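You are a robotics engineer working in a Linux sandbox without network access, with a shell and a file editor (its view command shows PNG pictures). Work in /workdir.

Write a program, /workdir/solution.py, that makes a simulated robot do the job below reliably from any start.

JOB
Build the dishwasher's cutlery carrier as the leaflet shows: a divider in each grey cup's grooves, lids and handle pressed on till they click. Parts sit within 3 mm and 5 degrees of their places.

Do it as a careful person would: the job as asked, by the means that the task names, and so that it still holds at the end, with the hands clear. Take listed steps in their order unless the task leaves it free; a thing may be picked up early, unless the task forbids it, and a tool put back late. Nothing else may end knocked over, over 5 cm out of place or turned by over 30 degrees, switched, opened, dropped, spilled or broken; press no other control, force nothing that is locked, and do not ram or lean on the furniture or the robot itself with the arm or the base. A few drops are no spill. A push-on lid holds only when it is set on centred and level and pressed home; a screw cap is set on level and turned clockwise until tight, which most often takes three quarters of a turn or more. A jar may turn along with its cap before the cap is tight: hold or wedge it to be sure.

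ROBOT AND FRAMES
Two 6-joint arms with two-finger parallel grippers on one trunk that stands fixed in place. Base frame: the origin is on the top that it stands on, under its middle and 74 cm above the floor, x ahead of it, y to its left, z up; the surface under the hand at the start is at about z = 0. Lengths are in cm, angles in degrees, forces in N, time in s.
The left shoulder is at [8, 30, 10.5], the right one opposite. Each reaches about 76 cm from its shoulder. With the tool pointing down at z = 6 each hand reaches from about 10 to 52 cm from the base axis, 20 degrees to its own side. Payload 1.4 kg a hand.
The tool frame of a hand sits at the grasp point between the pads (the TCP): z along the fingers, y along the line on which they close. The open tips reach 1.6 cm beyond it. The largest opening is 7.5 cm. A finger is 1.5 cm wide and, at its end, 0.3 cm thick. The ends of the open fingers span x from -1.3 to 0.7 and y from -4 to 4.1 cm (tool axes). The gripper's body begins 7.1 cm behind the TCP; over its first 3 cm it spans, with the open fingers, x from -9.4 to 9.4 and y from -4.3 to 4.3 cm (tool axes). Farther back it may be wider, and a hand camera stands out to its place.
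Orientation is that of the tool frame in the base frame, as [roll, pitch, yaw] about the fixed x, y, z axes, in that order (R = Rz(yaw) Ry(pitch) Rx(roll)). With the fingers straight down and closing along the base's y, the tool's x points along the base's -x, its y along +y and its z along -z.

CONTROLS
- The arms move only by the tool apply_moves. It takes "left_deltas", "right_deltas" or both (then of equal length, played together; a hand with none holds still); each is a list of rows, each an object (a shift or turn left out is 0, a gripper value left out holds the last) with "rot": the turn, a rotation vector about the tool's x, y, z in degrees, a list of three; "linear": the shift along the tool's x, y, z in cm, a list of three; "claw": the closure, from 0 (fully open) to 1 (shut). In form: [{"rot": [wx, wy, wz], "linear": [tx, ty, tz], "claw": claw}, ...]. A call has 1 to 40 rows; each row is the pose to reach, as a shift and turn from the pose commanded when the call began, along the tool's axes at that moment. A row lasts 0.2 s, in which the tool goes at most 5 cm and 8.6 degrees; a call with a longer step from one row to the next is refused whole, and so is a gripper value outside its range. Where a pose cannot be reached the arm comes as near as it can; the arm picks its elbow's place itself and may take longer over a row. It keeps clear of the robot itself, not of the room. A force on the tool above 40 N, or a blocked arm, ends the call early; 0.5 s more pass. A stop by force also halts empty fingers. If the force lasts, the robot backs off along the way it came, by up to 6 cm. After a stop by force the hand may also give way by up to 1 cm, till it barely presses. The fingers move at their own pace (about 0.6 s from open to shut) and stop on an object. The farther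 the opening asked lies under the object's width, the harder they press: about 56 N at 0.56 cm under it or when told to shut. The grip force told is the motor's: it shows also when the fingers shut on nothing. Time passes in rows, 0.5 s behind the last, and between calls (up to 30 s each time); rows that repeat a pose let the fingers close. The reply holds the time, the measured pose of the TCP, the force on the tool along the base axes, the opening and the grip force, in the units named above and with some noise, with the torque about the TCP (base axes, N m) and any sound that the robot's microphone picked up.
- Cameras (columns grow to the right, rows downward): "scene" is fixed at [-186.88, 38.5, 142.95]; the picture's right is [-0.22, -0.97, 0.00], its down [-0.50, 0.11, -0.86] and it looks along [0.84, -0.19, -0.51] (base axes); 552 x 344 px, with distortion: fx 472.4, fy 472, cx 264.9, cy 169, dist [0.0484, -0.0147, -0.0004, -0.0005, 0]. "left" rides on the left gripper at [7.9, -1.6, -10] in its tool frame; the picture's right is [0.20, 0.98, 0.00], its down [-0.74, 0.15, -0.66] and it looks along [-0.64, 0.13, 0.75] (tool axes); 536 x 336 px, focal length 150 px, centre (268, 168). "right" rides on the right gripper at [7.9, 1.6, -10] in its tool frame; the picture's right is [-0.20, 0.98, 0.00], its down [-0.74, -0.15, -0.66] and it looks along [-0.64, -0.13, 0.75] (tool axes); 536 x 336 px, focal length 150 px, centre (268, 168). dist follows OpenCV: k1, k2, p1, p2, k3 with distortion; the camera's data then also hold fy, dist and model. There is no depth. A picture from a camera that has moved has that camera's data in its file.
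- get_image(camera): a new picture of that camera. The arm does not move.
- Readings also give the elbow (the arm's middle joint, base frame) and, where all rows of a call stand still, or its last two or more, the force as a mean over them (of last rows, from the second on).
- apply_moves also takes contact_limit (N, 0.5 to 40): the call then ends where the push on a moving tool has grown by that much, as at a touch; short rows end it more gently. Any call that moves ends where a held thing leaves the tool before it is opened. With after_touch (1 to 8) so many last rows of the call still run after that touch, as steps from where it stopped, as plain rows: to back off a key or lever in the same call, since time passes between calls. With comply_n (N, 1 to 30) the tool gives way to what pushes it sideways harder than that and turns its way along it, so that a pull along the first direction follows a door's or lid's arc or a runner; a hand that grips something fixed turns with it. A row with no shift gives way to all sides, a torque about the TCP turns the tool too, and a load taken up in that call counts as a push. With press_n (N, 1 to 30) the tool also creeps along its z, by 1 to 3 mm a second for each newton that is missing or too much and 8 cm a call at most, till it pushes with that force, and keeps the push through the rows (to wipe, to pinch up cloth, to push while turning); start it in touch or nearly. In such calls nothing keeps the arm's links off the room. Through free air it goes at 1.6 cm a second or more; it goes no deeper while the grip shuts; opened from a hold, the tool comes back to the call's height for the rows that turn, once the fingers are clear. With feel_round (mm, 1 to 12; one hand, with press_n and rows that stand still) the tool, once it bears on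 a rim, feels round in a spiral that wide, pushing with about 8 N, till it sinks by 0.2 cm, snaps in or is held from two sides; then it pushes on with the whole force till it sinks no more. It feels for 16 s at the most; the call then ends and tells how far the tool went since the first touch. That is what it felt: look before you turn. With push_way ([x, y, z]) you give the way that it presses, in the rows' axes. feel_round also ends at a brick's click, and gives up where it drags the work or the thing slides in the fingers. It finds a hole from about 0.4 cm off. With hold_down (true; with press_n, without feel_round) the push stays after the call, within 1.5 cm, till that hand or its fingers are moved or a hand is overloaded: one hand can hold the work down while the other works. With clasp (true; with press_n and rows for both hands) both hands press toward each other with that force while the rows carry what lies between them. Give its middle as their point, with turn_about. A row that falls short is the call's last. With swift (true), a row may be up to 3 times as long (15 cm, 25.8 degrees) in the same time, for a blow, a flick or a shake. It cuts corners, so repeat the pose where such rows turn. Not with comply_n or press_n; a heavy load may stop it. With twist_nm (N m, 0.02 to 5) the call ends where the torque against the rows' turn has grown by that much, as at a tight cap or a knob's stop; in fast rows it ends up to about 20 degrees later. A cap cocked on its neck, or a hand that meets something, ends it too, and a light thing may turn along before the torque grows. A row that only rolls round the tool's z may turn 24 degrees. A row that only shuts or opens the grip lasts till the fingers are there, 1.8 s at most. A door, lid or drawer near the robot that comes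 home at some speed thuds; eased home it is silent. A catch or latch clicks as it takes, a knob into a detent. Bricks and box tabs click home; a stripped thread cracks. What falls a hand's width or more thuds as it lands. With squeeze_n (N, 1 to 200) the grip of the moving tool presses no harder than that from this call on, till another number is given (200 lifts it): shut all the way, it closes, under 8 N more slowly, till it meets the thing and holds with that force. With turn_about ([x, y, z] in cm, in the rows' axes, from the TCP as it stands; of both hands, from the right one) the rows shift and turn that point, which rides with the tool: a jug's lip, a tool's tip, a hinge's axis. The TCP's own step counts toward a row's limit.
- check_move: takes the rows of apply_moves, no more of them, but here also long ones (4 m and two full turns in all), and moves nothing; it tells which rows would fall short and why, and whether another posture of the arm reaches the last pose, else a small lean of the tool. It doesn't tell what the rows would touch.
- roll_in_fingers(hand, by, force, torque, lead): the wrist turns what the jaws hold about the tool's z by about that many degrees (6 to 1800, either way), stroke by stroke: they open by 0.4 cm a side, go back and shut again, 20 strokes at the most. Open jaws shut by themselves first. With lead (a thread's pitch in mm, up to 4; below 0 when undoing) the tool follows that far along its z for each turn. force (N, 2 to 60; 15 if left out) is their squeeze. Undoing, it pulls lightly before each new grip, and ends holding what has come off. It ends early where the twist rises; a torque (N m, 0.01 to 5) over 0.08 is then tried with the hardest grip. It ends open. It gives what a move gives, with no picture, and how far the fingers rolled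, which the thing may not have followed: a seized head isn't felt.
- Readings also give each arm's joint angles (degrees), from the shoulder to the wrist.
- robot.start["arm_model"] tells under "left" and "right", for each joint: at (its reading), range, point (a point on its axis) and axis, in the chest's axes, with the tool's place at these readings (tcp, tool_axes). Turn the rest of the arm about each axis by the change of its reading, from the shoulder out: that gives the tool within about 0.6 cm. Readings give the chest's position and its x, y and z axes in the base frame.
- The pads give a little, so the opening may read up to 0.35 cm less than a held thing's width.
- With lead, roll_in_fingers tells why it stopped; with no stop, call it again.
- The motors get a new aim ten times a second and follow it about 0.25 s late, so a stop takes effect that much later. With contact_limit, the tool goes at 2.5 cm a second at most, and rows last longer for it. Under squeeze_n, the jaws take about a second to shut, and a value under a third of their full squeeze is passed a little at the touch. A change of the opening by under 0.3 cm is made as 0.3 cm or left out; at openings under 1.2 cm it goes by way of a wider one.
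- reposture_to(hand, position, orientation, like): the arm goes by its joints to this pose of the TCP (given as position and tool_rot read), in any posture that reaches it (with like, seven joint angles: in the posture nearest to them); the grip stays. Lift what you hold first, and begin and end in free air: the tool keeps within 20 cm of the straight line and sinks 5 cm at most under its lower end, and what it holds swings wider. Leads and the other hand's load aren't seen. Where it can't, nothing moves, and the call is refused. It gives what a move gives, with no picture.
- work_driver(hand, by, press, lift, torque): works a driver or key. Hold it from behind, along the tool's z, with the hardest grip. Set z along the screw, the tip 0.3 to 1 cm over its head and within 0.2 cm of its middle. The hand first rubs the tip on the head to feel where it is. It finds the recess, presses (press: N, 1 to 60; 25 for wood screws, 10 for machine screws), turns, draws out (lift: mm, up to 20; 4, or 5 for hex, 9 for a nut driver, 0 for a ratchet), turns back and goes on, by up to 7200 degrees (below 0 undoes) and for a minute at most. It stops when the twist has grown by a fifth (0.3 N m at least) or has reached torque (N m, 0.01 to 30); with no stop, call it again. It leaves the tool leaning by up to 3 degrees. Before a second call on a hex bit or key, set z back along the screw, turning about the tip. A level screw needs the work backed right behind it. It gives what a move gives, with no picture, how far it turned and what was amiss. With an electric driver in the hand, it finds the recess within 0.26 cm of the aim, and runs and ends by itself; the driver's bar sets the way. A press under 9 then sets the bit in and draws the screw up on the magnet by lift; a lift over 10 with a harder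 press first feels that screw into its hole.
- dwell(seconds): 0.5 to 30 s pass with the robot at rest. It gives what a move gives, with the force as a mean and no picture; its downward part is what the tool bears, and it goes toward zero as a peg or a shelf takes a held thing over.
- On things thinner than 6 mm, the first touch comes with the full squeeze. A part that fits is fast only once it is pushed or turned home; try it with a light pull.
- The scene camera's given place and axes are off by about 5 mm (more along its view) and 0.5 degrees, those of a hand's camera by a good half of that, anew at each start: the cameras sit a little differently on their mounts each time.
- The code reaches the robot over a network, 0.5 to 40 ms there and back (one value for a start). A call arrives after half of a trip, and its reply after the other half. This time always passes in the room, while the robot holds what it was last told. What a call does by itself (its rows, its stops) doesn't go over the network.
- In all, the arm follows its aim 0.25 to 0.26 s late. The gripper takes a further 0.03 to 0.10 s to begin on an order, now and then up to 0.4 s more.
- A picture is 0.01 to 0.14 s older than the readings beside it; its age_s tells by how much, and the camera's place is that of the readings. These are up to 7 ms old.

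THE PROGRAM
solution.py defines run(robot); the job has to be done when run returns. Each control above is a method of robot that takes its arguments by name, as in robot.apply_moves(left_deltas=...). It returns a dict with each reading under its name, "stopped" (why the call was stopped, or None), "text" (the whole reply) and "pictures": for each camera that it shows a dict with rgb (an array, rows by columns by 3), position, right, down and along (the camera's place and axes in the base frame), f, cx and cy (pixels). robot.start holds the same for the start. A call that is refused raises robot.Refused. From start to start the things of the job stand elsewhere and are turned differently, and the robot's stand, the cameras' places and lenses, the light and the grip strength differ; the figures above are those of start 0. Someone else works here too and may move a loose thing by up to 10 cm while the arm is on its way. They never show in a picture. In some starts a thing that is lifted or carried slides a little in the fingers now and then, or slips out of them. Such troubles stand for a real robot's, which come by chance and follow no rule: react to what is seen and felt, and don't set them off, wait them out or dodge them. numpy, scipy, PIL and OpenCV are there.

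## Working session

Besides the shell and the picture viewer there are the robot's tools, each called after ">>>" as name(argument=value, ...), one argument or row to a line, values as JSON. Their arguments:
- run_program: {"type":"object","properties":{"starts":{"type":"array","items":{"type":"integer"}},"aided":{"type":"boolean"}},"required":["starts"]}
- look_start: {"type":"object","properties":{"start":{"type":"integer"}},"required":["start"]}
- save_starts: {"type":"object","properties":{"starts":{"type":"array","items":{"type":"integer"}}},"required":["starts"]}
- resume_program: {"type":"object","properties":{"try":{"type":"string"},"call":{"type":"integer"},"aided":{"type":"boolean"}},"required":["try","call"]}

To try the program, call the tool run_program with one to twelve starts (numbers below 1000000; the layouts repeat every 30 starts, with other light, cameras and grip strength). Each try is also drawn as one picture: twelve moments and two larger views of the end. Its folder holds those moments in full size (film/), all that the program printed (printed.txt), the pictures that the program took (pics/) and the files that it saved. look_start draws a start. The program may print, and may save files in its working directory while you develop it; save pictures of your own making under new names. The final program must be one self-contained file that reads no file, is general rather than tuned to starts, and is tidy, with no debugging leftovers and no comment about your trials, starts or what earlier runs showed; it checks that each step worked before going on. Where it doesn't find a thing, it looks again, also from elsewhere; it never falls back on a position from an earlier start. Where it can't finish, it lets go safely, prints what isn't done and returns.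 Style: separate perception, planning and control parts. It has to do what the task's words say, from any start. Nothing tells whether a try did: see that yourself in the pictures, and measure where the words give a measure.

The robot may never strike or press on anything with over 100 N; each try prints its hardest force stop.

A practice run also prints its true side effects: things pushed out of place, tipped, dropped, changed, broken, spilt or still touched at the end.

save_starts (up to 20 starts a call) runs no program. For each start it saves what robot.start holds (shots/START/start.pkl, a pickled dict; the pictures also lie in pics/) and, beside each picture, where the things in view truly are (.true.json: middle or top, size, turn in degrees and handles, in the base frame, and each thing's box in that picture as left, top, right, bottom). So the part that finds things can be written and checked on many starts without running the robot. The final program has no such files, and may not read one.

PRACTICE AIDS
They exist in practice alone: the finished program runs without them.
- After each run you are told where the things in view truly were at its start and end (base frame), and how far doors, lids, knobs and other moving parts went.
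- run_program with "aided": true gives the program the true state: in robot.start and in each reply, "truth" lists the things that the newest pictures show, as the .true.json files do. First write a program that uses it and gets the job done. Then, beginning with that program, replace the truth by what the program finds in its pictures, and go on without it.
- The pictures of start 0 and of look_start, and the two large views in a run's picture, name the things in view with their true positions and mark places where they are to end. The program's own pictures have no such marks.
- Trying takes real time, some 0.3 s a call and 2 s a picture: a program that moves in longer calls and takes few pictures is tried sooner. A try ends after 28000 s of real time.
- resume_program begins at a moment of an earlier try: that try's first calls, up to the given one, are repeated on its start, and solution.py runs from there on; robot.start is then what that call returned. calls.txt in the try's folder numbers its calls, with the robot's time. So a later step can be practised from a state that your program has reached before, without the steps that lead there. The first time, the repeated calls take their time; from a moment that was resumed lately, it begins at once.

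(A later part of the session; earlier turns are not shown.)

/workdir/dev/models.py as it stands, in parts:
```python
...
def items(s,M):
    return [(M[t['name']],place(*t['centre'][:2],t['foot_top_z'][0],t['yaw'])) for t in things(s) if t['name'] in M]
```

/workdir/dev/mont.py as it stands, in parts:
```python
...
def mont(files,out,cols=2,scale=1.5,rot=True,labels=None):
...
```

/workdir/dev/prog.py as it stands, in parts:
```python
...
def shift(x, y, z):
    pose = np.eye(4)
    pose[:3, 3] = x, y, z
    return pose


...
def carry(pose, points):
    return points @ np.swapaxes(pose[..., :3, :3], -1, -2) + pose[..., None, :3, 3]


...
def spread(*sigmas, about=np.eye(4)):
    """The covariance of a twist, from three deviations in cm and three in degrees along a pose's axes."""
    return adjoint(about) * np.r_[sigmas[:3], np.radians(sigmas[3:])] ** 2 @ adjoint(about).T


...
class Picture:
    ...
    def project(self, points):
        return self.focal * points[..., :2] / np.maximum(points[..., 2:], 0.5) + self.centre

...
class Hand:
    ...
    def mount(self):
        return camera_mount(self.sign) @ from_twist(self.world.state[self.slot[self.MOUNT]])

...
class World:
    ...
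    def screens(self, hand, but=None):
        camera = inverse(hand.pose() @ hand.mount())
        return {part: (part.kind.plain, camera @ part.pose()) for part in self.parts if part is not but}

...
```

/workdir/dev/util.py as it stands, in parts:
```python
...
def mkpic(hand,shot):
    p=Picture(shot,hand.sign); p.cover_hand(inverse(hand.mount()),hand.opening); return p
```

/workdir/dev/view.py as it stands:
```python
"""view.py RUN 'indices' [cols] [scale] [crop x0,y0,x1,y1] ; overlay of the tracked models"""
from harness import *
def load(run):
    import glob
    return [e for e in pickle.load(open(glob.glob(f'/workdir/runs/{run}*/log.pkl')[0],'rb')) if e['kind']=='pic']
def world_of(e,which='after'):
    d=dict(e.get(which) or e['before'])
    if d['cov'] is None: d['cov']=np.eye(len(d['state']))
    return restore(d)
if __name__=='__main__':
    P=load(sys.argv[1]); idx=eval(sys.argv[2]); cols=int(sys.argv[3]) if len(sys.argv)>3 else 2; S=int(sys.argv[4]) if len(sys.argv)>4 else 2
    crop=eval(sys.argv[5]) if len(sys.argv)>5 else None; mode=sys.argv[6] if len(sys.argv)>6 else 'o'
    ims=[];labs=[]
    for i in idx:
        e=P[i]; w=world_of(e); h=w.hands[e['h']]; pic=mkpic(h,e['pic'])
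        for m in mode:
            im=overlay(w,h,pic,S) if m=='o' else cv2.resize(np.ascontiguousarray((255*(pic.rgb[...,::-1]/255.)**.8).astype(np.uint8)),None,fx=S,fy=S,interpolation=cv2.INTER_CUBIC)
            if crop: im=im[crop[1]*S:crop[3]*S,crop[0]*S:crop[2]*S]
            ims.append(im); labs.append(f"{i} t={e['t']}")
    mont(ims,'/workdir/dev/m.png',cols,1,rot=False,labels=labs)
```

View /workdir/dev/m.png

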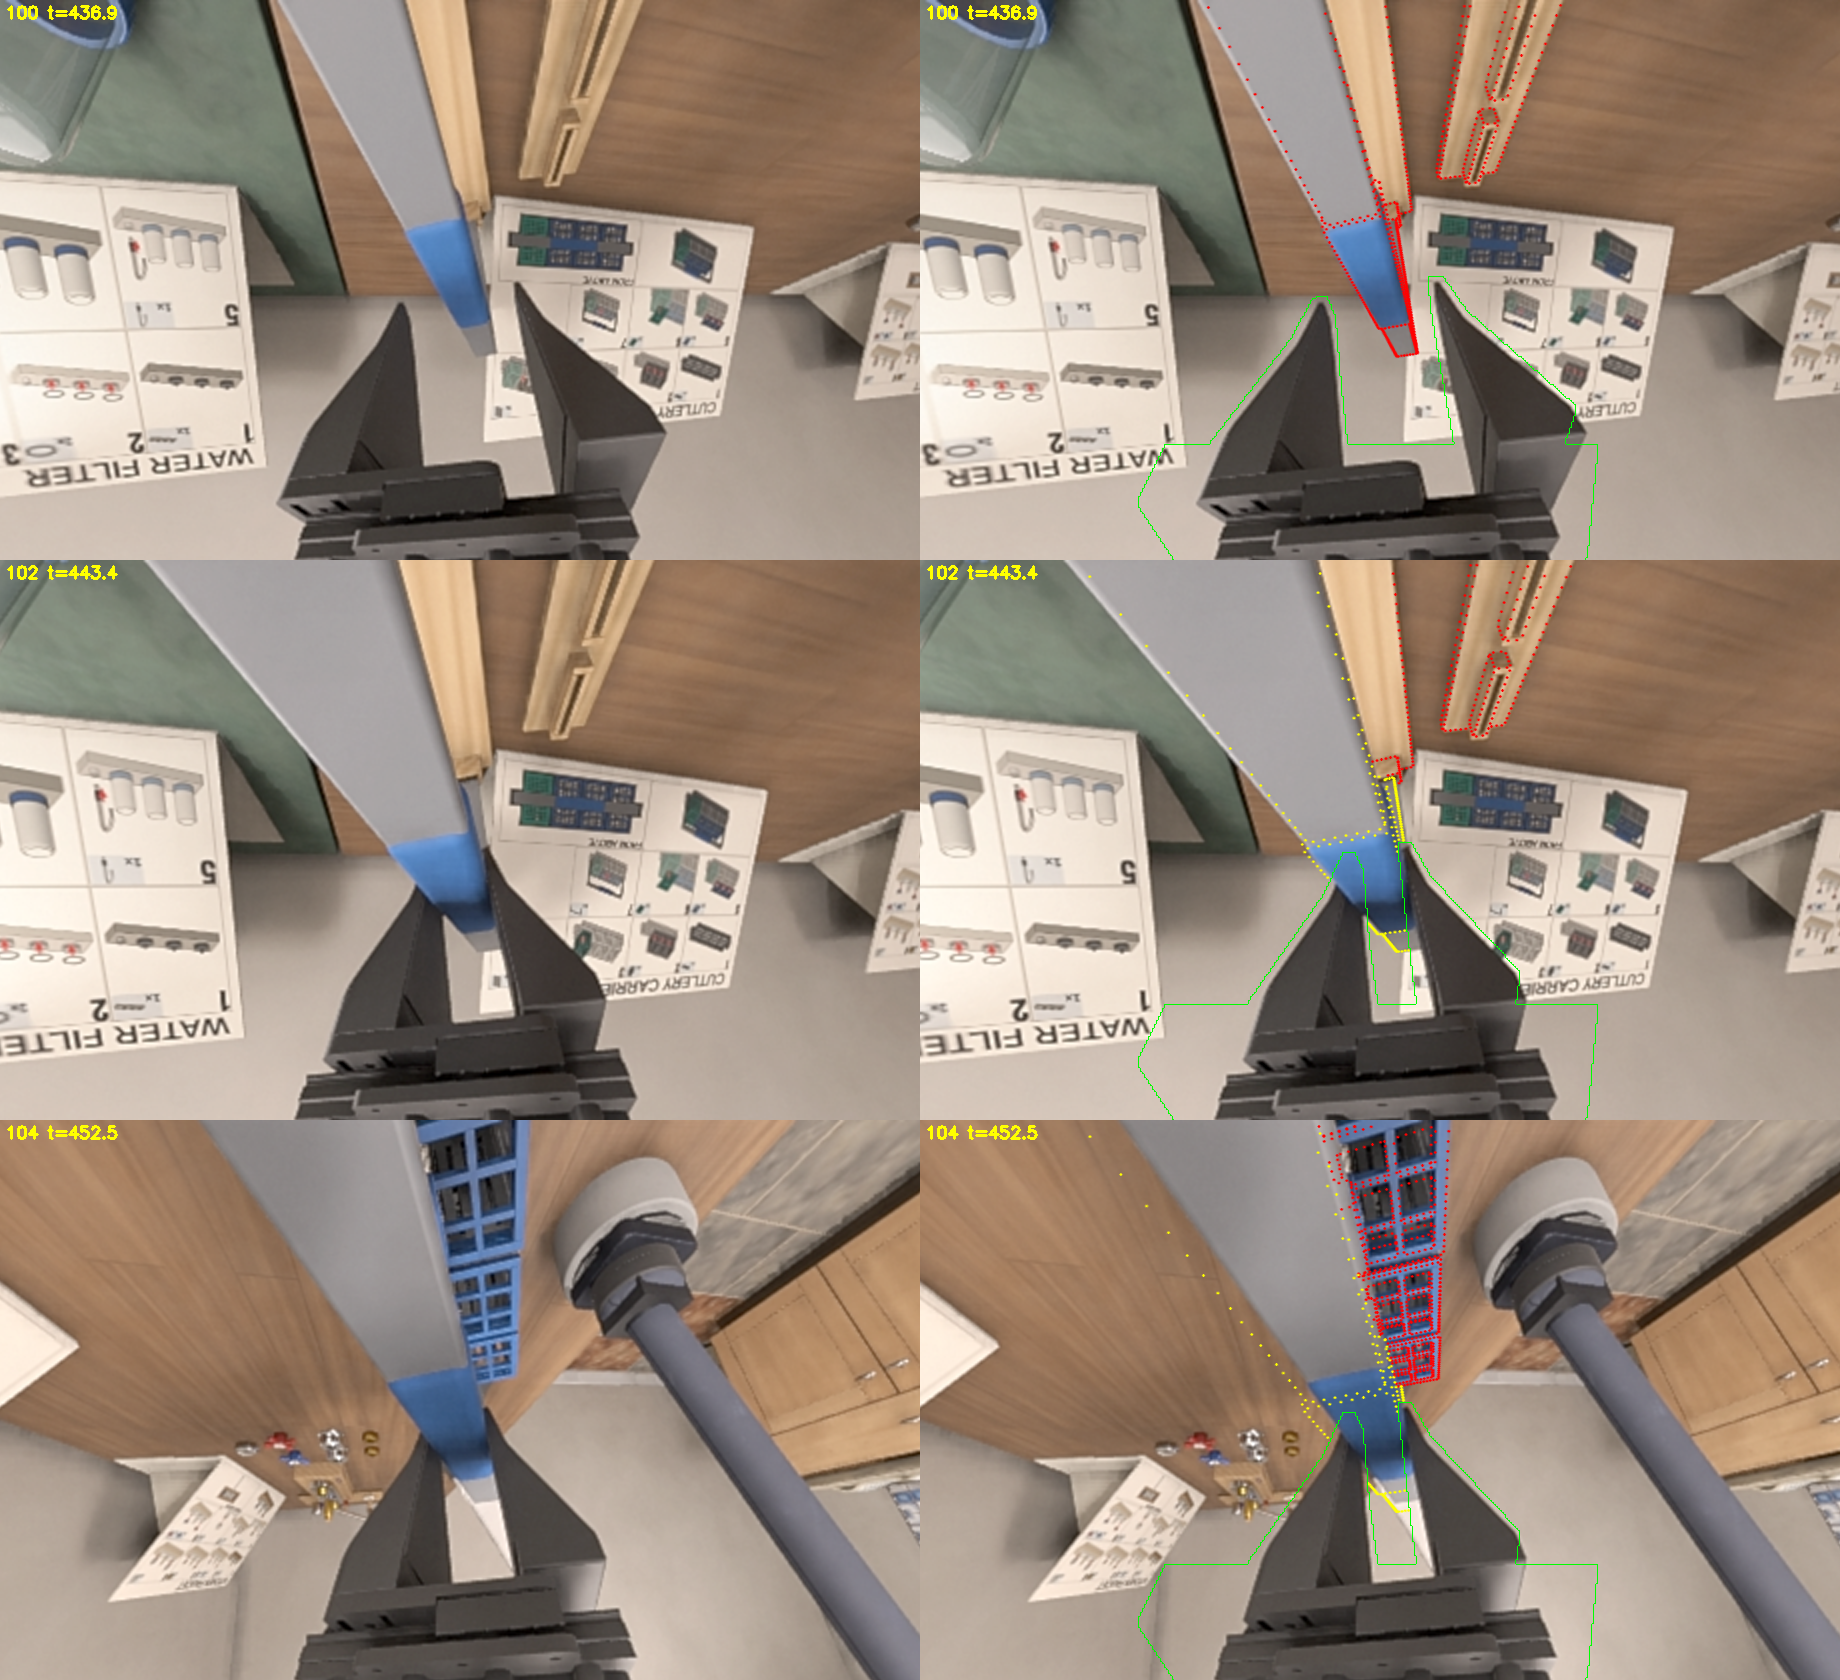

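```bash
cd /workdir/dev; cat > ortho.py <<'E'
from view import *
def refit(e,idx,wide=(.3,.3,.3,2,2,2)):
    w=world_of(e); h=w.hands[e['h']]; pic=mkpic(h,e['pic']); p=w.parts[idx]; sc=w.screens(h)
    pose=sc[p][1]; c=shift(*(p.kind.fine.low+p.kind.fine.high)/2)
    best=max((Fit(pic,p.kind,pose,spread(*wide,about=c),[v for k,v in sc.items() if k is not p],w.rng,0*np.eye(6)) for _ in range(5)),key=lambda f:f.score)
    return pic,best,w,p
def ortho(pic,pose,plane,ext,S=60,grid=1):
    (a0,a1),(b0,b1)=ext; a,b=np.meshgrid(np.arange(a0*S,a1*S)/S,np.arange(b1*S,b0*S,-1)/S)
    P=np.stack(plane(a,b),-1).reshape(-1,3); uv=np.float32(pic.project(carry(pose,P))).reshape(*a.shape,2)
    im=cv2.remap(pic.rgb[...,::-1],uv,None,cv2.INTER_CUBIC); im=np.clip(255*(np.clip(im,0,255)/np.percentile(im,99.5))**.7,0,255).astype(np.uint8).copy()
    for k in range(int(np.ceil(a0)),int(a1)+1):
        for j in range(int(np.ceil(b0)),int(b1)+1): cv2.circle(im,(int((k-a0)*S),int((b1-j)*S)),2,(0,0,255) if k and j else (0,255,255),-1)
    return im
if __name__=='__main__':
    P=load('009_start4'); ims=[]
    for i,kind,z in ((95,BLUE_LID,1.0),(96,BLUE_LID,1.0),(94,GREEN_LID,1.0),(97,GREEN_LID,1.0),(95,BLUE_LID,2.6),(86,BLUE_LID,1.0)):
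        w=world_of(P[i]); h=w.hands[P[i]['h']]; cam=(h.pose()@h.mount())[:3,3]
        p=min(w.all(kind),key=lambda p:np.linalg.norm(p.pose()[:3,3]-cam)-100*(i==86 and p.parent is h))
        pic,f,w,p=refit(P[i],w.parts.index(p)); print(i,f.score,f.twist)
        ims.append(ortho(pic,f.pose,lambda a,b:(b,a,z+0*a),((-5,5),(-3.3,3.3)),70))
    mont(ims,'m.png',2,1,rot=False)
E
python3 ortho.py
```

```text
95 0.0 [0. 0. 0. 0. 0. 0.]Traceback (most recent call last):
  File "/workdir/dev/ortho.py", line 20, in <module>
    ims.append(ortho(pic,f.pose,lambda a,b:(b,a,z+0*a),((-5,5),(-3.3,3.3)),70))
                         ^^^^^^
AttributeError: 'Fit' object has no attribute 'pose'
```

View /workdir/dev/m.png

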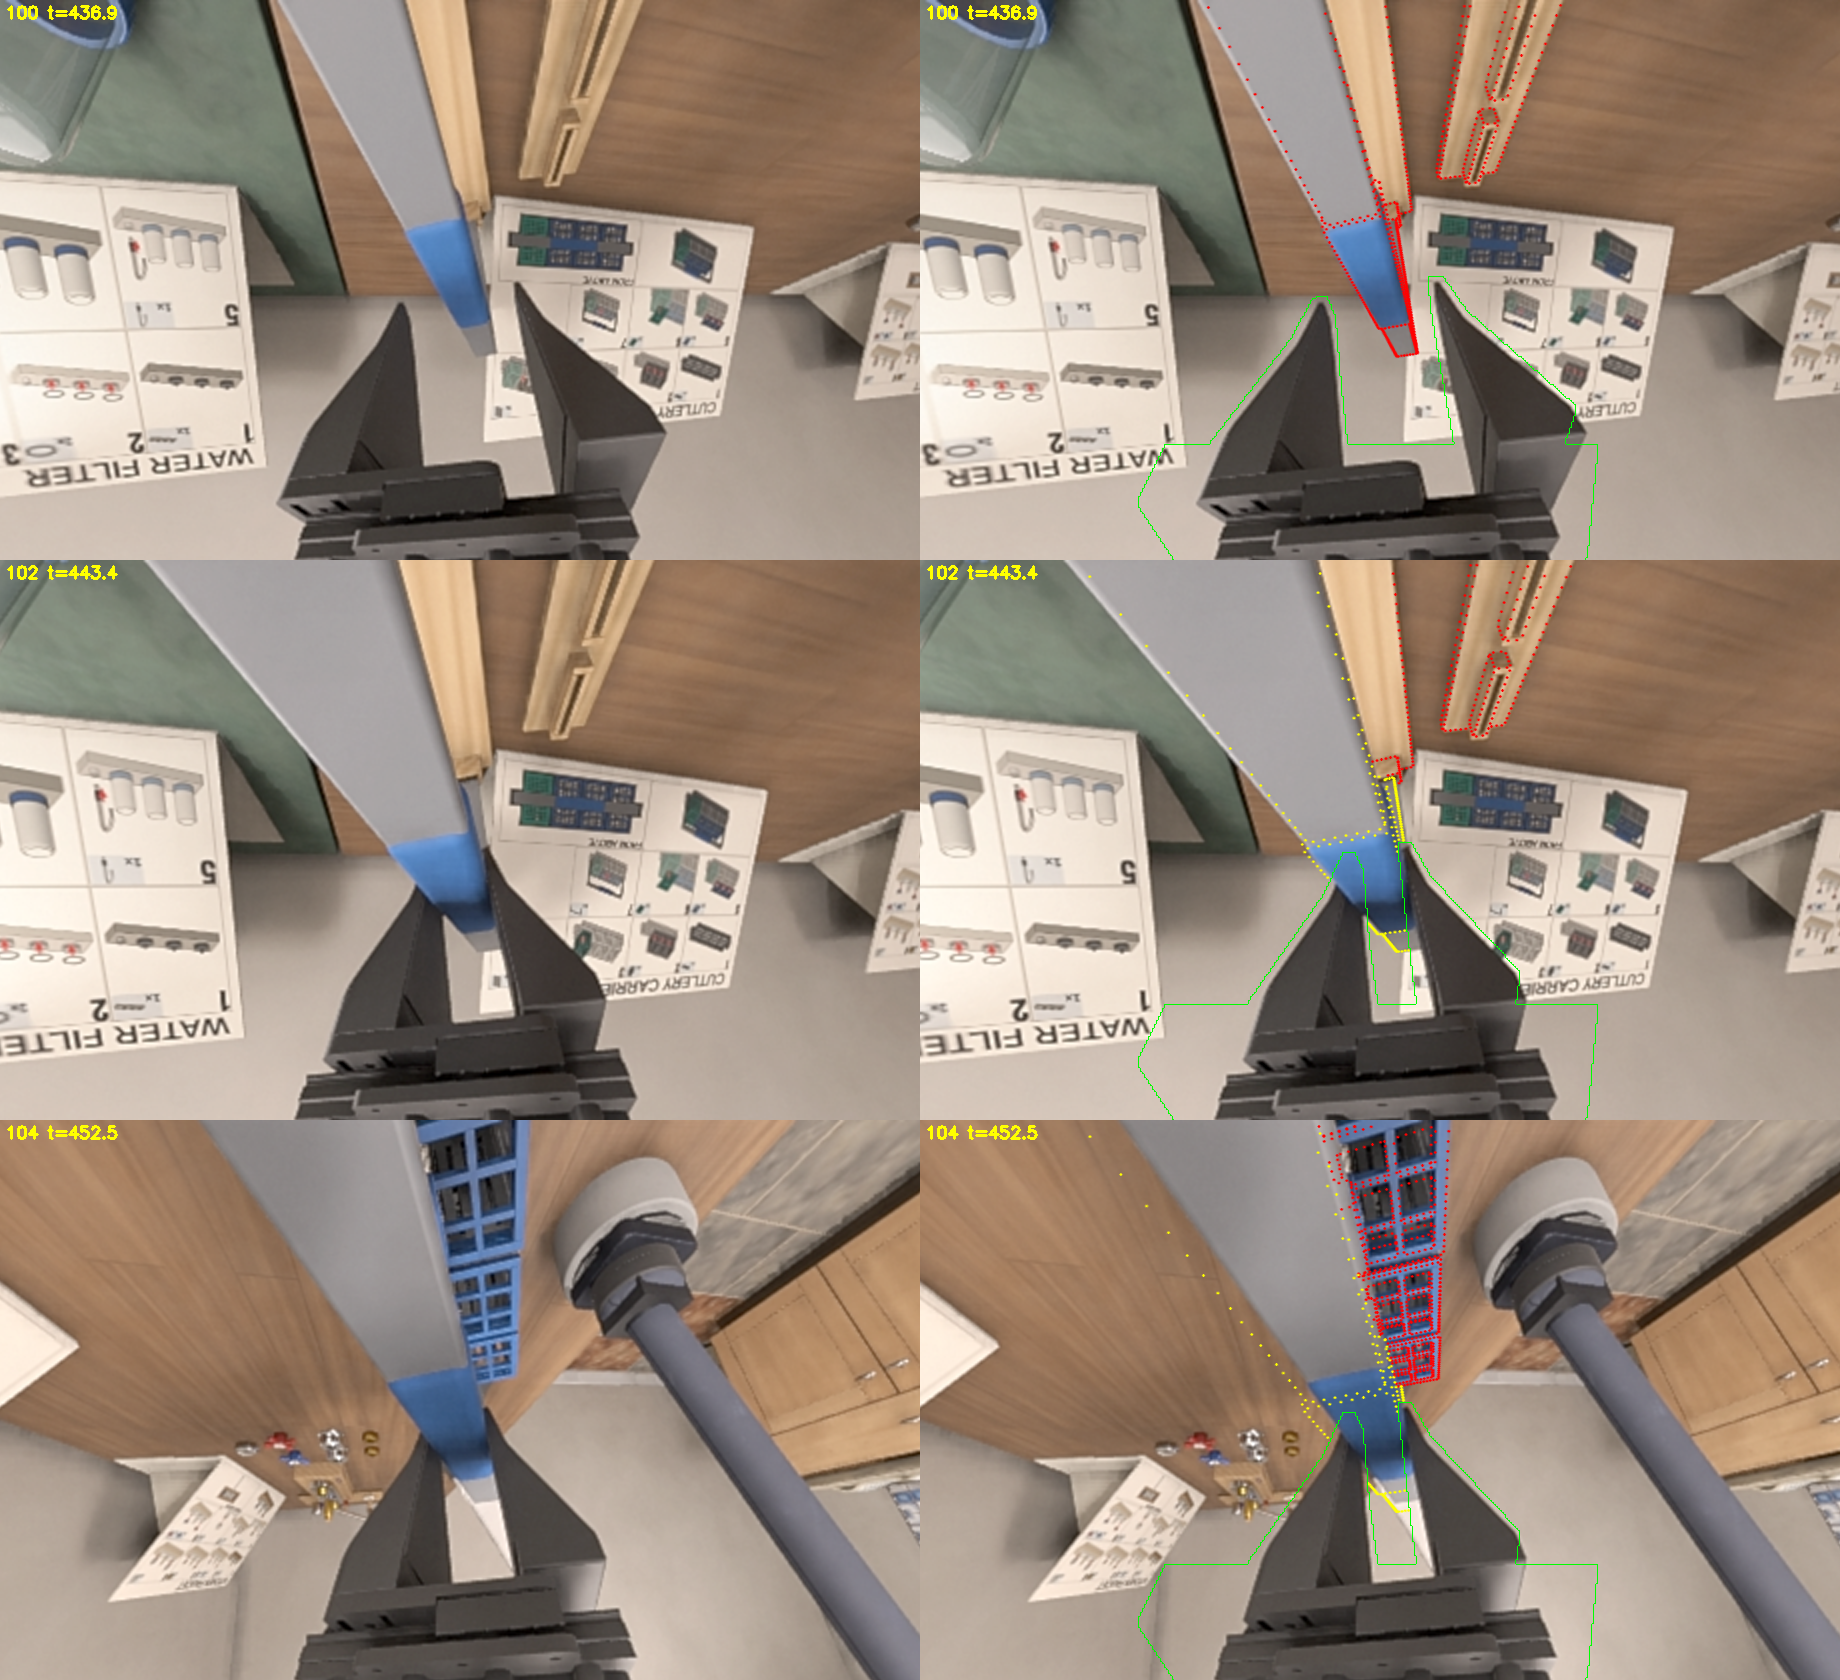

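```bash
cd /workdir && ls && wc -l src/*.py dev/*.py && cat src/a_geometry.py
```

```text
dev
pics
runs
shots
solution.py
src
start0
   227 src/a_geometry.py
   128 src/b_parts.py
   375 src/c_perception.py
   278 src/e_planning.py
   112 src/f_control.py
   144 src/g_job.py
     4 dev/build.py
    27 dev/cal0.py
    28 dev/cal1.py
    29 dev/cal2.py
    55 dev/expl.py
    56 dev/fing.py
    18 dev/geo0.py
    22 dev/geo1.py
    30 dev/geo2.py
    61 dev/geo3.py
    85 dev/harness.py
    64 dev/kin.py
    29 dev/kin0.py
    32 dev/layouts.py
    20 dev/models.py
    16 dev/mont.py
    21 dev/ortho.py
  1263 dev/prog.py
     7 dev/showlog.py
    19 dev/stiff.py
    22 dev/stiff2.py
    28 dev/t_arm.py
    40 dev/t_col.py
    13 dev/t_plan.py
    20 dev/t_track.py
    19 dev/util.py
    20 dev/view.py
   153 dev/vis.py
    15 dev/zoom.py
  3480 total
"""Builds the dishwasher's cutlery carrier: cups, dividers, lids and handle, in the leaflet's order.

Lengths are in cm and angles in degrees, unless a name says otherwise. A pose is a 4 x 4 matrix.
A twist is a small motion: a shift, then a rotation vector in radians.
"""
import functools
import itertools

import cv2
import numpy as np
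from scipy.linalg import block_diag
from scipy.spatial.transform import Rotation


class Setback(Exception):
    """A step did not work out; the job looks again and goes on from what it sees."""


# ======================================================================================
# Geometry
# ======================================================================================

def shift(x, y, z):
    pose = np.eye(4)
    pose[:3, 3] = x, y, z
    return pose


def turn(axis, degrees):
    """The rotation about 'x', 'y' or 'z'; an array of angles gives an array of poses."""
    angle = np.radians(degrees)
    i, j = {"x": (1, 2), "y": (2, 0), "z": (0, 1)}[axis]
    pose = np.zeros(np.shape(angle) + (4, 4)) + np.eye(4)
    pose[..., i, i] = pose[..., j, j] = np.cos(angle)
    pose[..., j, i] = np.sin(angle)
    pose[..., i, j] = -np.sin(angle)
    return pose


def inverse(pose):
    result = np.zeros_like(pose)
    result[..., :3, :3] = np.swapaxes(pose[..., :3, :3], -1, -2)
    result[..., :3, 3:] = -result[..., :3, :3] @ pose[..., :3, 3:]
    result[..., 3, 3] = 1
    return result


def carry(pose, points):
    return points @ np.swapaxes(pose[..., :3, :3], -1, -2) + pose[..., None, :3, 3]


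def from_twist(twist):
    pose = shift(*twist[:3])
    pose[:3, :3] = cv2.Rodrigues(np.array(twist[3:], float))[0]
    return pose


def to_twist(pose):
    return np.r_[pose[:3, 3], Rotation.from_matrix(pose[:3, :3]).as_rotvec()]


def adjoint(pose):
    """Turns a twist in the pose's own axes into one in its parent's axes."""
    x, y, z = pose[:3, 3]
    result = np.zeros((6, 6))
    result[:3, :3] = result[3:, 3:] = pose[:3, :3]
    result[:3, 3:] = np.array([[0, -z, y], [z, 0, -x], [-y, x, 0]]) @ pose[:3, :3]
    return result


def spread(*sigmas, about=np.eye(4)):
    """The covariance of a twist, from three deviations in cm and three in degrees along a pose's axes."""
    return adjoint(about) * np.r_[sigmas[:3], np.radians(sigmas[3:])] ** 2 @ adjoint(about).T


def gap(a, b):
    """The distance and the angle between two poses."""
    twist = to_twist(inverse(a) @ b)
    return np.linalg.norm(twist[:3]), np.degrees(np.linalg.norm(twist[3:]))


def heading(pose):
    return np.degrees(np.arctan2(pose[1, 0], pose[0, 0]))


def on_table(x, y, yaw):
    return shift(x, y, 0) @ turn("z", yaw)


def pointing_down(position, yaw=0.0, pitch=0.0):
    """A tool pose whose camera faces along yaw, the fingers leaning that way by pitch."""
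    return shift(*position) @ turn("z", yaw) @ turn("y", 180 - pitch)


def raised(pose, height):
    return shift(0, 0, height) @ pose


def between(a, b, share):
    return a @ from_twist(share * to_twist(inverse(a) @ b))


def beads(start, end, step):
    count = int(np.ceil(np.linalg.norm(np.subtract(end, start)[:3]) / step)) + 1
    return np.linspace(start, end, count)


# ======================================================================================
# The robot's build
# ======================================================================================

SIDES = {"left": 1, "right": -1}
JOINT_LOW = np.array([-148.0, -88, 2, -88, 2, -118])
JOINT_HIGH = np.array([173.0, 118, 175, 88, 178, 118])
UPPER_ARM, FOREARM, WRIST_LINK = 26.4, np.array([24.5, 0, 6.0]), 7.4
TOOL = shift(16.63, 0, -4.4) @ turn("y", 90)
OPEN = 7.5


def arm_base(sign):
    return shift(6, 30 * sign, 10.49)


def link_frames(sign, joints):
    """The frames of the six joints and of the tool, for one posture or an array of them."""
    q = np.moveaxis(joints, -1, 0)
    steps = [turn("z", -sign * q[0]),
             shift(2, 0, 0) @ turn("y", q[1]),
             shift(0, 0, UPPER_ARM) @ turn("y", q[2] - 90),
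             shift(*FOREARM) @ turn("y", q[3]),
             shift(WRIST_LINK, 0, 0) @ turn("z", sign * (q[4] - 90)),
             turn("x", -sign * q[5]),
             TOOL]
    return list(itertools.accumulate(steps, np.matmul, initial=arm_base(sign)))[1:]


def joint_axes(sign, frames):
    """Each joint's twist per radian, as columns, in the base frame."""
    columns = [(-sign, 2), (1, 1), (1, 1), (1, 1), (sign, 2), (-sign, 0)]
    axes = np.stack([way * f[..., :3, k] for (way, k), f in zip(columns, frames)], -2)
    origins = np.stack([f[..., :3, 3] for f in frames[:6]], -2)
    return np.swapaxes(np.concatenate([np.cross(origins, axes), axes], -1), -1, -2)


def solve_joints(sign, tool):
    """The elbow-up posture that gives a tool pose (or an array of them); NaN beyond reach."""
    wrist = inverse(arm_base(sign)) @ tool @ inverse(TOOL)
    x, y, z = np.moveaxis(wrist[..., :3, 3], -1, 0)
    azimuth = np.degrees(np.arctan2(y, x))
    local = turn("z", -azimuth) @ wrist
    side = np.degrees(np.arcsin(np.clip(local[..., 1, 0], -1, 1)))
    pitch = (np.degrees(np.arctan2(-local[..., 2, 0], local[..., 0, 0])) + 90) % 360 - 90
    rest = turn("z", -side) @ turn("y", -pitch) @ local
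    roll = np.degrees(np.arctan2(rest[..., 2, 1], rest[..., 1, 1]))
    out = np.hypot(x, y) - 2 - WRIST_LINK * np.cos(np.radians(pitch))
    up = z + WRIST_LINK * np.sin(np.radians(pitch))
    span, fore = np.hypot(out, up), np.linalg.norm(FOREARM)
    with np.errstate(invalid="ignore"):
        at_elbow = np.arccos((UPPER_ARM ** 2 + fore ** 2 - span ** 2) / (2 * UPPER_ARM * fore))
        at_shoulder = np.arccos((UPPER_ARM ** 2 + span ** 2 - fore ** 2) / (2 * UPPER_ARM * span))
    shoulder = np.degrees(np.arctan2(out, up) - at_shoulder)
    elbow = 180 - np.degrees(at_elbow - np.arctan2(FOREARM[2], FOREARM[0]))
    return np.stack([-sign * azimuth, shoulder, elbow, pitch - shoulder - elbow + 90,
                     90 + sign * side, -sign * roll], -1)


def joint_room(joints):
    """Degrees left to the nearest joint limit."""
    return np.nan_to_num(np.minimum(joints - JOINT_LOW, JOINT_HIGH - joints).min(-1), nan=-99)


def gravity_torques(sign, frames):
    """What the links' weight puts on each joint, in N m."""
    masses = [(1, (0, 0, 13), 1.4), (2, (12, 0, 5), 1.0), (3, (5, 0, 2), 0.45),
              (4, (0, 0, 0), 0.4), (5, (7, 0, 0), 0.7)]
    axes = joint_axes(sign, frames)
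    torques = 0
    for link, centre, mass in masses:
        x, y = np.moveaxis((frames[link] @ np.r_[centre, 1])[..., :2, None], -2, 0)
        rise = axes[..., 2, :] + axes[..., 3, :] * y - axes[..., 4, :] * x
        torques = torques - 0.098 * mass * rise * (np.arange(6) <= link)
    return torques


def camera_mount(sign):
    pose = shift(7.92, -1.64 * sign, -10.02)
    axes = [[0.2035 * sign, 0.979, 0], [-0.7385, 0.1535 * sign, -0.6566], [-0.643, 0.1337 * sign, 0.7542]]
    pose[:3, :3] = Rotation.from_matrix(np.transpose(axes)).as_matrix()
    return pose


# A finger's corners in the tool frame; y counts outward from its gripping face.
FINGER = np.array([[0.75, 0, 1.4], [0.75, 0.25, 1.4], [-0.5, 0, 1.6], [-0.5, 0.25, 1.6],
                   [0.8, 0, -1.3], [0.8, 0.75, -1.3], [-2.4, 0, -1.3], [-2.4, 0.75, -1.3],
                   [0.8, 0, -5.6], [0.8, 2.45, -5.6], [-5.8, 0, -5.6], [-5.8, 2.5, -5.6]])

# The outline of the open right hand as its camera sees it: line ends in the tool frame.
HAND_OUTLINE = np.array([
    [-5.20, 6.43, -6.10, 0.73, 6.22, -6.27], [0.80, 6.17, -5.54, 0.83, 4.52, -1.64],
    [0.83, 4.40, -1.23, 0.83, 3.98, 1.07], [-4.53, 3.81, -5.17, -0.26, 3.65, 0.97],
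    [0.69, -6.02, -6.82, 0.67, -6.03, -5.08], [0.69, -5.98, -4.89, 0.68, -4.48, -1.25],
    [0.70, -4.38, -0.83, 0.76, -3.95, 1.13], [-4.14, -3.68, -3.78, -0.40, -3.63, 1.14],
    [-0.02, 2.99, -7.10, -0.04, 0.16, -7.12], [0.48, -0.46, -6.35, 0.46, -1.54, -6.32],
    [-4.02, 2.76, -10.17, -4.02, 2.83, -9.19], [-4.05, -2.87, -10.15, -4.03, -2.91, -9.01],
]).reshape(-1, 2, 3)


def finger_corners(opening):
    return [(FINGER + [0, opening / 2, 0]) * [1, way, 1] for way in (1, -1)]


# Balls that enclose the arm: link, then x, y, z and radius of the first and the last ball of a row.
ARM_BALLS = [(1, (0, 0, 7, 5), (0, 0, 26.4, 4.8)), (2, (3, 0, 5, 4), (24.5, 0, 6, 4)),
             (3, (3, 0, 0, 4), (7.4, 0, 4, 4.5)), (5, (0, 0, 0, 3.8), (6, 0, 0, 3.5)),
             (6, (-7.8, -4.4, -7.6, 1.8), (-7.8, 4.4, -7.6, 1.8)),
             (6, (-4.4, -4.4, -7.6, 1.9), (-4.4, 4.4, -7.6, 1.9)),
             (6, (-0.8, -4.4, -7.6, 1.8), (-0.8, 4.4, -7.6, 1.8)),
             (6, (1, 0, -12, 1.8), (6, 0, -11, 1.8)), (6, (8.5, -1.6, -10.7, 2), (8.5, 1.6, -10.7, 2))]


def arm_balls(frames):
    """Centres and radii of the balls round an arm, its fingers left out."""
    rows = [(link, beads(first, last, 0.9 * first[3])) for link, first, last in ARM_BALLS]
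    return (np.concatenate([carry(frames[link], row[:, :3]) for link, row in rows], -2),
            np.concatenate([row[:, 3] for _, row in rows]))
```

```bash
cd /workdir && cat src/b_parts.py
```

```text
# ======================================================================================
# The parts
# ======================================================================================

class Solid:
    """A shape that is symmetric in x and y, built by adding and cutting out boxes in turn.

    A box is (x0, x1, y0, y1, z0, z1, filled). The shape keeps points along its edges.
    """

    def __init__(self, boxes, spacing=0.3):
        mirrored = [(np.round([sorted((sx * b[0], sx * b[1])), sorted((sy * b[2], sy * b[3])), b[4:6]], 3), b[6])
                    for b in boxes for sx in (1, -1) for sy in (1, -1)]
        self.cuts = [np.unique([ends[axis] for ends, _ in mirrored]) for axis in range(3)]
        self.filled = np.zeros([len(c) + 1 for c in self.cuts], bool)
        for ends, filled in mirrored:
            self.filled[tuple(slice(*np.searchsorted(c, e) + 1) for c, e in zip(self.cuts, ends))] = filled
        self.low, self.high = (np.array([c[end] for c in self.cuts]) for end in (0, -1))
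        rows = np.concatenate([row for axis in range(3) for row in self._edges(axis, spacing)])
        self.points, self.along, self.outward = rows[:, :3], rows[:, 3:6], rows[:, 6:9]
        self.convex = rows[:, 9] > 0

    def _edges(self, a, spacing):
        """Yields rows of point, direction, outward signs and convexity for the edges along axis a."""
        b, c = (a + 1) % 3, (a + 2) % 3
        cells = self.filled.transpose(a, b, c).astype(int)
        codes = cells[:, :-1, :-1] + 2 * cells[:, 1:, :-1] + 4 * cells[:, :-1, 1:] + 8 * cells[:, 1:, 1:]
        corners = {1: (1, 1, 1), 2: (-1, 1, 1), 4: (1, -1, 1), 8: (-1, -1, 1),
                   14: (-1, -1, 0), 13: (1, -1, 0), 11: (-1, 1, 0), 7: (1, 1, 0)}
        for j, k in zip(*np.nonzero(np.isin(codes, list(corners)).any(0))):
            stop = 0
            for code, run in itertools.groupby(codes[:, j, k]):
                start, stop = stop, stop + len(list(run))
                if code not in corners:
                    continue
                first, last = self.cuts[a][start - 1], self.cuts[a][stop - 1]
                if last - first > 0.32:
                    rows = np.zeros((max(1, round((last - first) / spacing)), 10))
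                    rows[:, a] = first + (np.arange(len(rows)) + 0.5) / len(rows) * (last - first)
                    rows[:, [b, c, 3 + a]] = self.cuts[b][j], self.cuts[c][k], 1
                    rows[:, [6 + b, 6 + c, 9]] = corners[code]
                    yield rows

    def hides(self, eye, points):
        """Whether the shape lies between the eye and each point."""
        rays = points - eye
        rays[np.abs(rays) < 1e-9] = 1e-9
        ends = np.stack([self.low - eye, self.high - eye])[:, None] / rays
        near, far = np.maximum(ends.min(0).max(1), 0), np.minimum(ends.max(0).min(1), 1)
        hidden = np.zeros(len(points), bool)
        index = np.nonzero(near < far)[0]
        if len(index):
            rays = rays[index]
            steps = np.concatenate([(c - e) / r[:, None] for c, e, r in zip(self.cuts, eye, rays.T)], 1)
            steps = np.sort(np.clip(steps, near[index, None], far[index, None]), 1)
            row, column = np.nonzero(np.diff(steps) > 1e-6)
            middles = eye + (steps[row, column] + steps[row, column + 1])[:, None] / 2 * rays[row]
            inside = self.filled[tuple(np.searchsorted(c, m) for c, m in zip(self.cuts, middles.T))]
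            hidden[index[row[inside]]] = True
        return hidden


class Kind:
    """A sort of thing: its colour, its plain body (boxes) and the openings that detail it."""

    def __init__(self, name, colour, body, details=(), spacing=0.3):
        self.name, self.colour = name, colour
        self.plain = Solid([box + (True,) for box in body], spacing)
        self.fine = Solid([box + (True,) for box in body] + list(details), spacing)
        corners = np.reshape(body, (-1, 3, 2))
        self.box_middles, self.box_halves = corners.mean(2), np.diff(corners)[..., 0] / 2
        grids = [itertools.product(*(beads([a], [b], 1.5)[:, 0] for a, b in box)) for box in corners]
        grid = np.array([point for grid in grids for point in grid])
        self.dots = np.unique(np.round(np.concatenate([grid, grid * [-1, -1, 1]]), 2), axis=0)

    def distance(self, points):
        """How far points in the thing's own axes are from its body; below zero inside it."""
        folded = np.c_[np.abs(points[:, :2]), points[:, 2]]
        beyond = np.abs(folded[:, None] - self.box_middles) - self.box_halves
        return (np.linalg.norm(np.maximum(beyond, 0), axis=2) + np.minimum(beyond.max(2), 0)).min(1)


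def holes(xs, ys, zs):
    return [(*x, *y, *z, False) for x in xs for y in ys for z in zs]


def slots(middles, width):
    return [(m - width / 2, m + width / 2) for m in middles]


CUP_HEIGHT, CUP_FLOOR = 10.0, 0.3
CUP_BODY = [(2.6, 2.9, -4.5, 4.5, 0, 10), (-2.9, 2.9, 4.2, 4.5, 0, 10), (-2.9, 2.9, -4.5, 4.5, 0, 0.3)]
CUP_SLOTS = (holes(slots((0, 1.04, 2.08), 0.4), [(4.2, 4.5)], [(1, 3.6), (4.2, 8.8)])
             + holes([(2.6, 2.9)], slots(0.975 * np.arange(0.5, 4), 0.4), [(1, 3.6), (4.2, 8.8)]))
LID_BODY = [(-2.9, 2.9, -4.5, 4.5, 0.7, 1), (-1.5, 1.5, -0.5, 0.5, 1, 2.6)]
LID_SKIRT = [(2.4, 2.55, 0, 4.15, 0, 0.7, True), (0, 2.55, 4.0, 4.15, 0, 0.7, True)]

GREY_CUP = Kind("grey cup", "light", CUP_BODY, CUP_SLOTS)
GREEN_CUP = Kind("green cup", "green", CUP_BODY, CUP_SLOTS)
BLUE_LID = Kind("slotted lid", "blue", LID_BODY,
                LID_SKIRT + holes([(0, 0.8), (1.13, 2.4)], [(0.17, 2.08), (2.42, 4)], [(0.7, 1)]))
GREEN_LID = Kind("mesh lid", "green", LID_BODY, LID_SKIRT)
DIVIDER = Kind("divider", "light", [(-2.55, 2.55, -0.13, 0.13, 0, 8.9)],
               holes([(0, 0.26), (0.76, 1.28), (1.78, 2.05)], [(0, 0.13)], [(0.5, 4.2), (4.7, 8.4)]))
FRAME = Kind("frame", "dark",
             [(-12.5, 12.5, -4.85, 4.85, 0, 0.35), (-12.5, 12.5, 4.62, 4.85, 0, 2.85),
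              (-0.1, 0.1, -4.85, 4.85, 0, 2.85), (6.1, 6.3, -4.85, 4.85, 0, 2.85),
              (12.3, 12.5, -4.85, 4.85, 0, 2.85), (13.0, 14.45, -1.43, 1.43, 0, 3.6)],
             holes([(k * 1.045 + 0.21, min(k * 1.045 + 0.84, 12.1)) for k in range(12)],
                   [(0.2, 2.22), (2.62, 4.4)], [(0, 0.35)])
             + [(12.5, 14.8, 0, 1.2, 0, 0.35, True), (12.5, 13.0, 0, 0.8, 0, 2.5, True),
                (13.27, 14.2, 0, 1.18, 0.35, 3.6, False)])
HANDLE = Kind("handle", "mixed", [(13.45, 14.05, -1, 1, 0, 17.6), (-14.05, 14.05, -1, 1, 16.95, 17.6),
                                  (-5.5, 5.5, -1.15, 1.15, 16.05, 17.75)])
DIVIDER_STAND = Kind("divider stand", "wood", [(-11.5, 11.5, -3, 3, 0, 1.2), (-3, 3, -0.6, 0.6, 0, 3),
                                               (4.8, 10.8, -0.6, 0.6, 0, 3)], spacing=0.5)
HANDLE_STAND = Kind("handle stand", "wood", [(-15, 15, -3, 3, 0, 1.2), (13, 14.5, -1.45, 1.45, 0, 3.4)],
                    spacing=0.5)
LEAFLET = Kind("leaflet", "paper", [(-21, 21, -0.1, 0.1, 0, 28.2)], spacing=1.0)
TRUNK = Kind("trunk", "dark", [(-5.5, 5.5, -5.5, 5.5, 0, 7), (-3.5, 3.5, -3.5, 3.5, 0, 12), (-2, 2, -2, 2, 0, 70)],
             spacing=3)

CUPS, LIDS = (GREY_CUP, GREEN_CUP), (BLUE_LID, GREEN_LID)
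STAND_FLOOR, DIVIDER_PITCH = 1.2, 7.8
FRAME_FLOOR, FRAME_WALL, SOCKET_TOP, BAY_PITCH = 0.35, 2.85, 3.6, 6.2
LID_SKIRT_HEIGHT = 0.7
```

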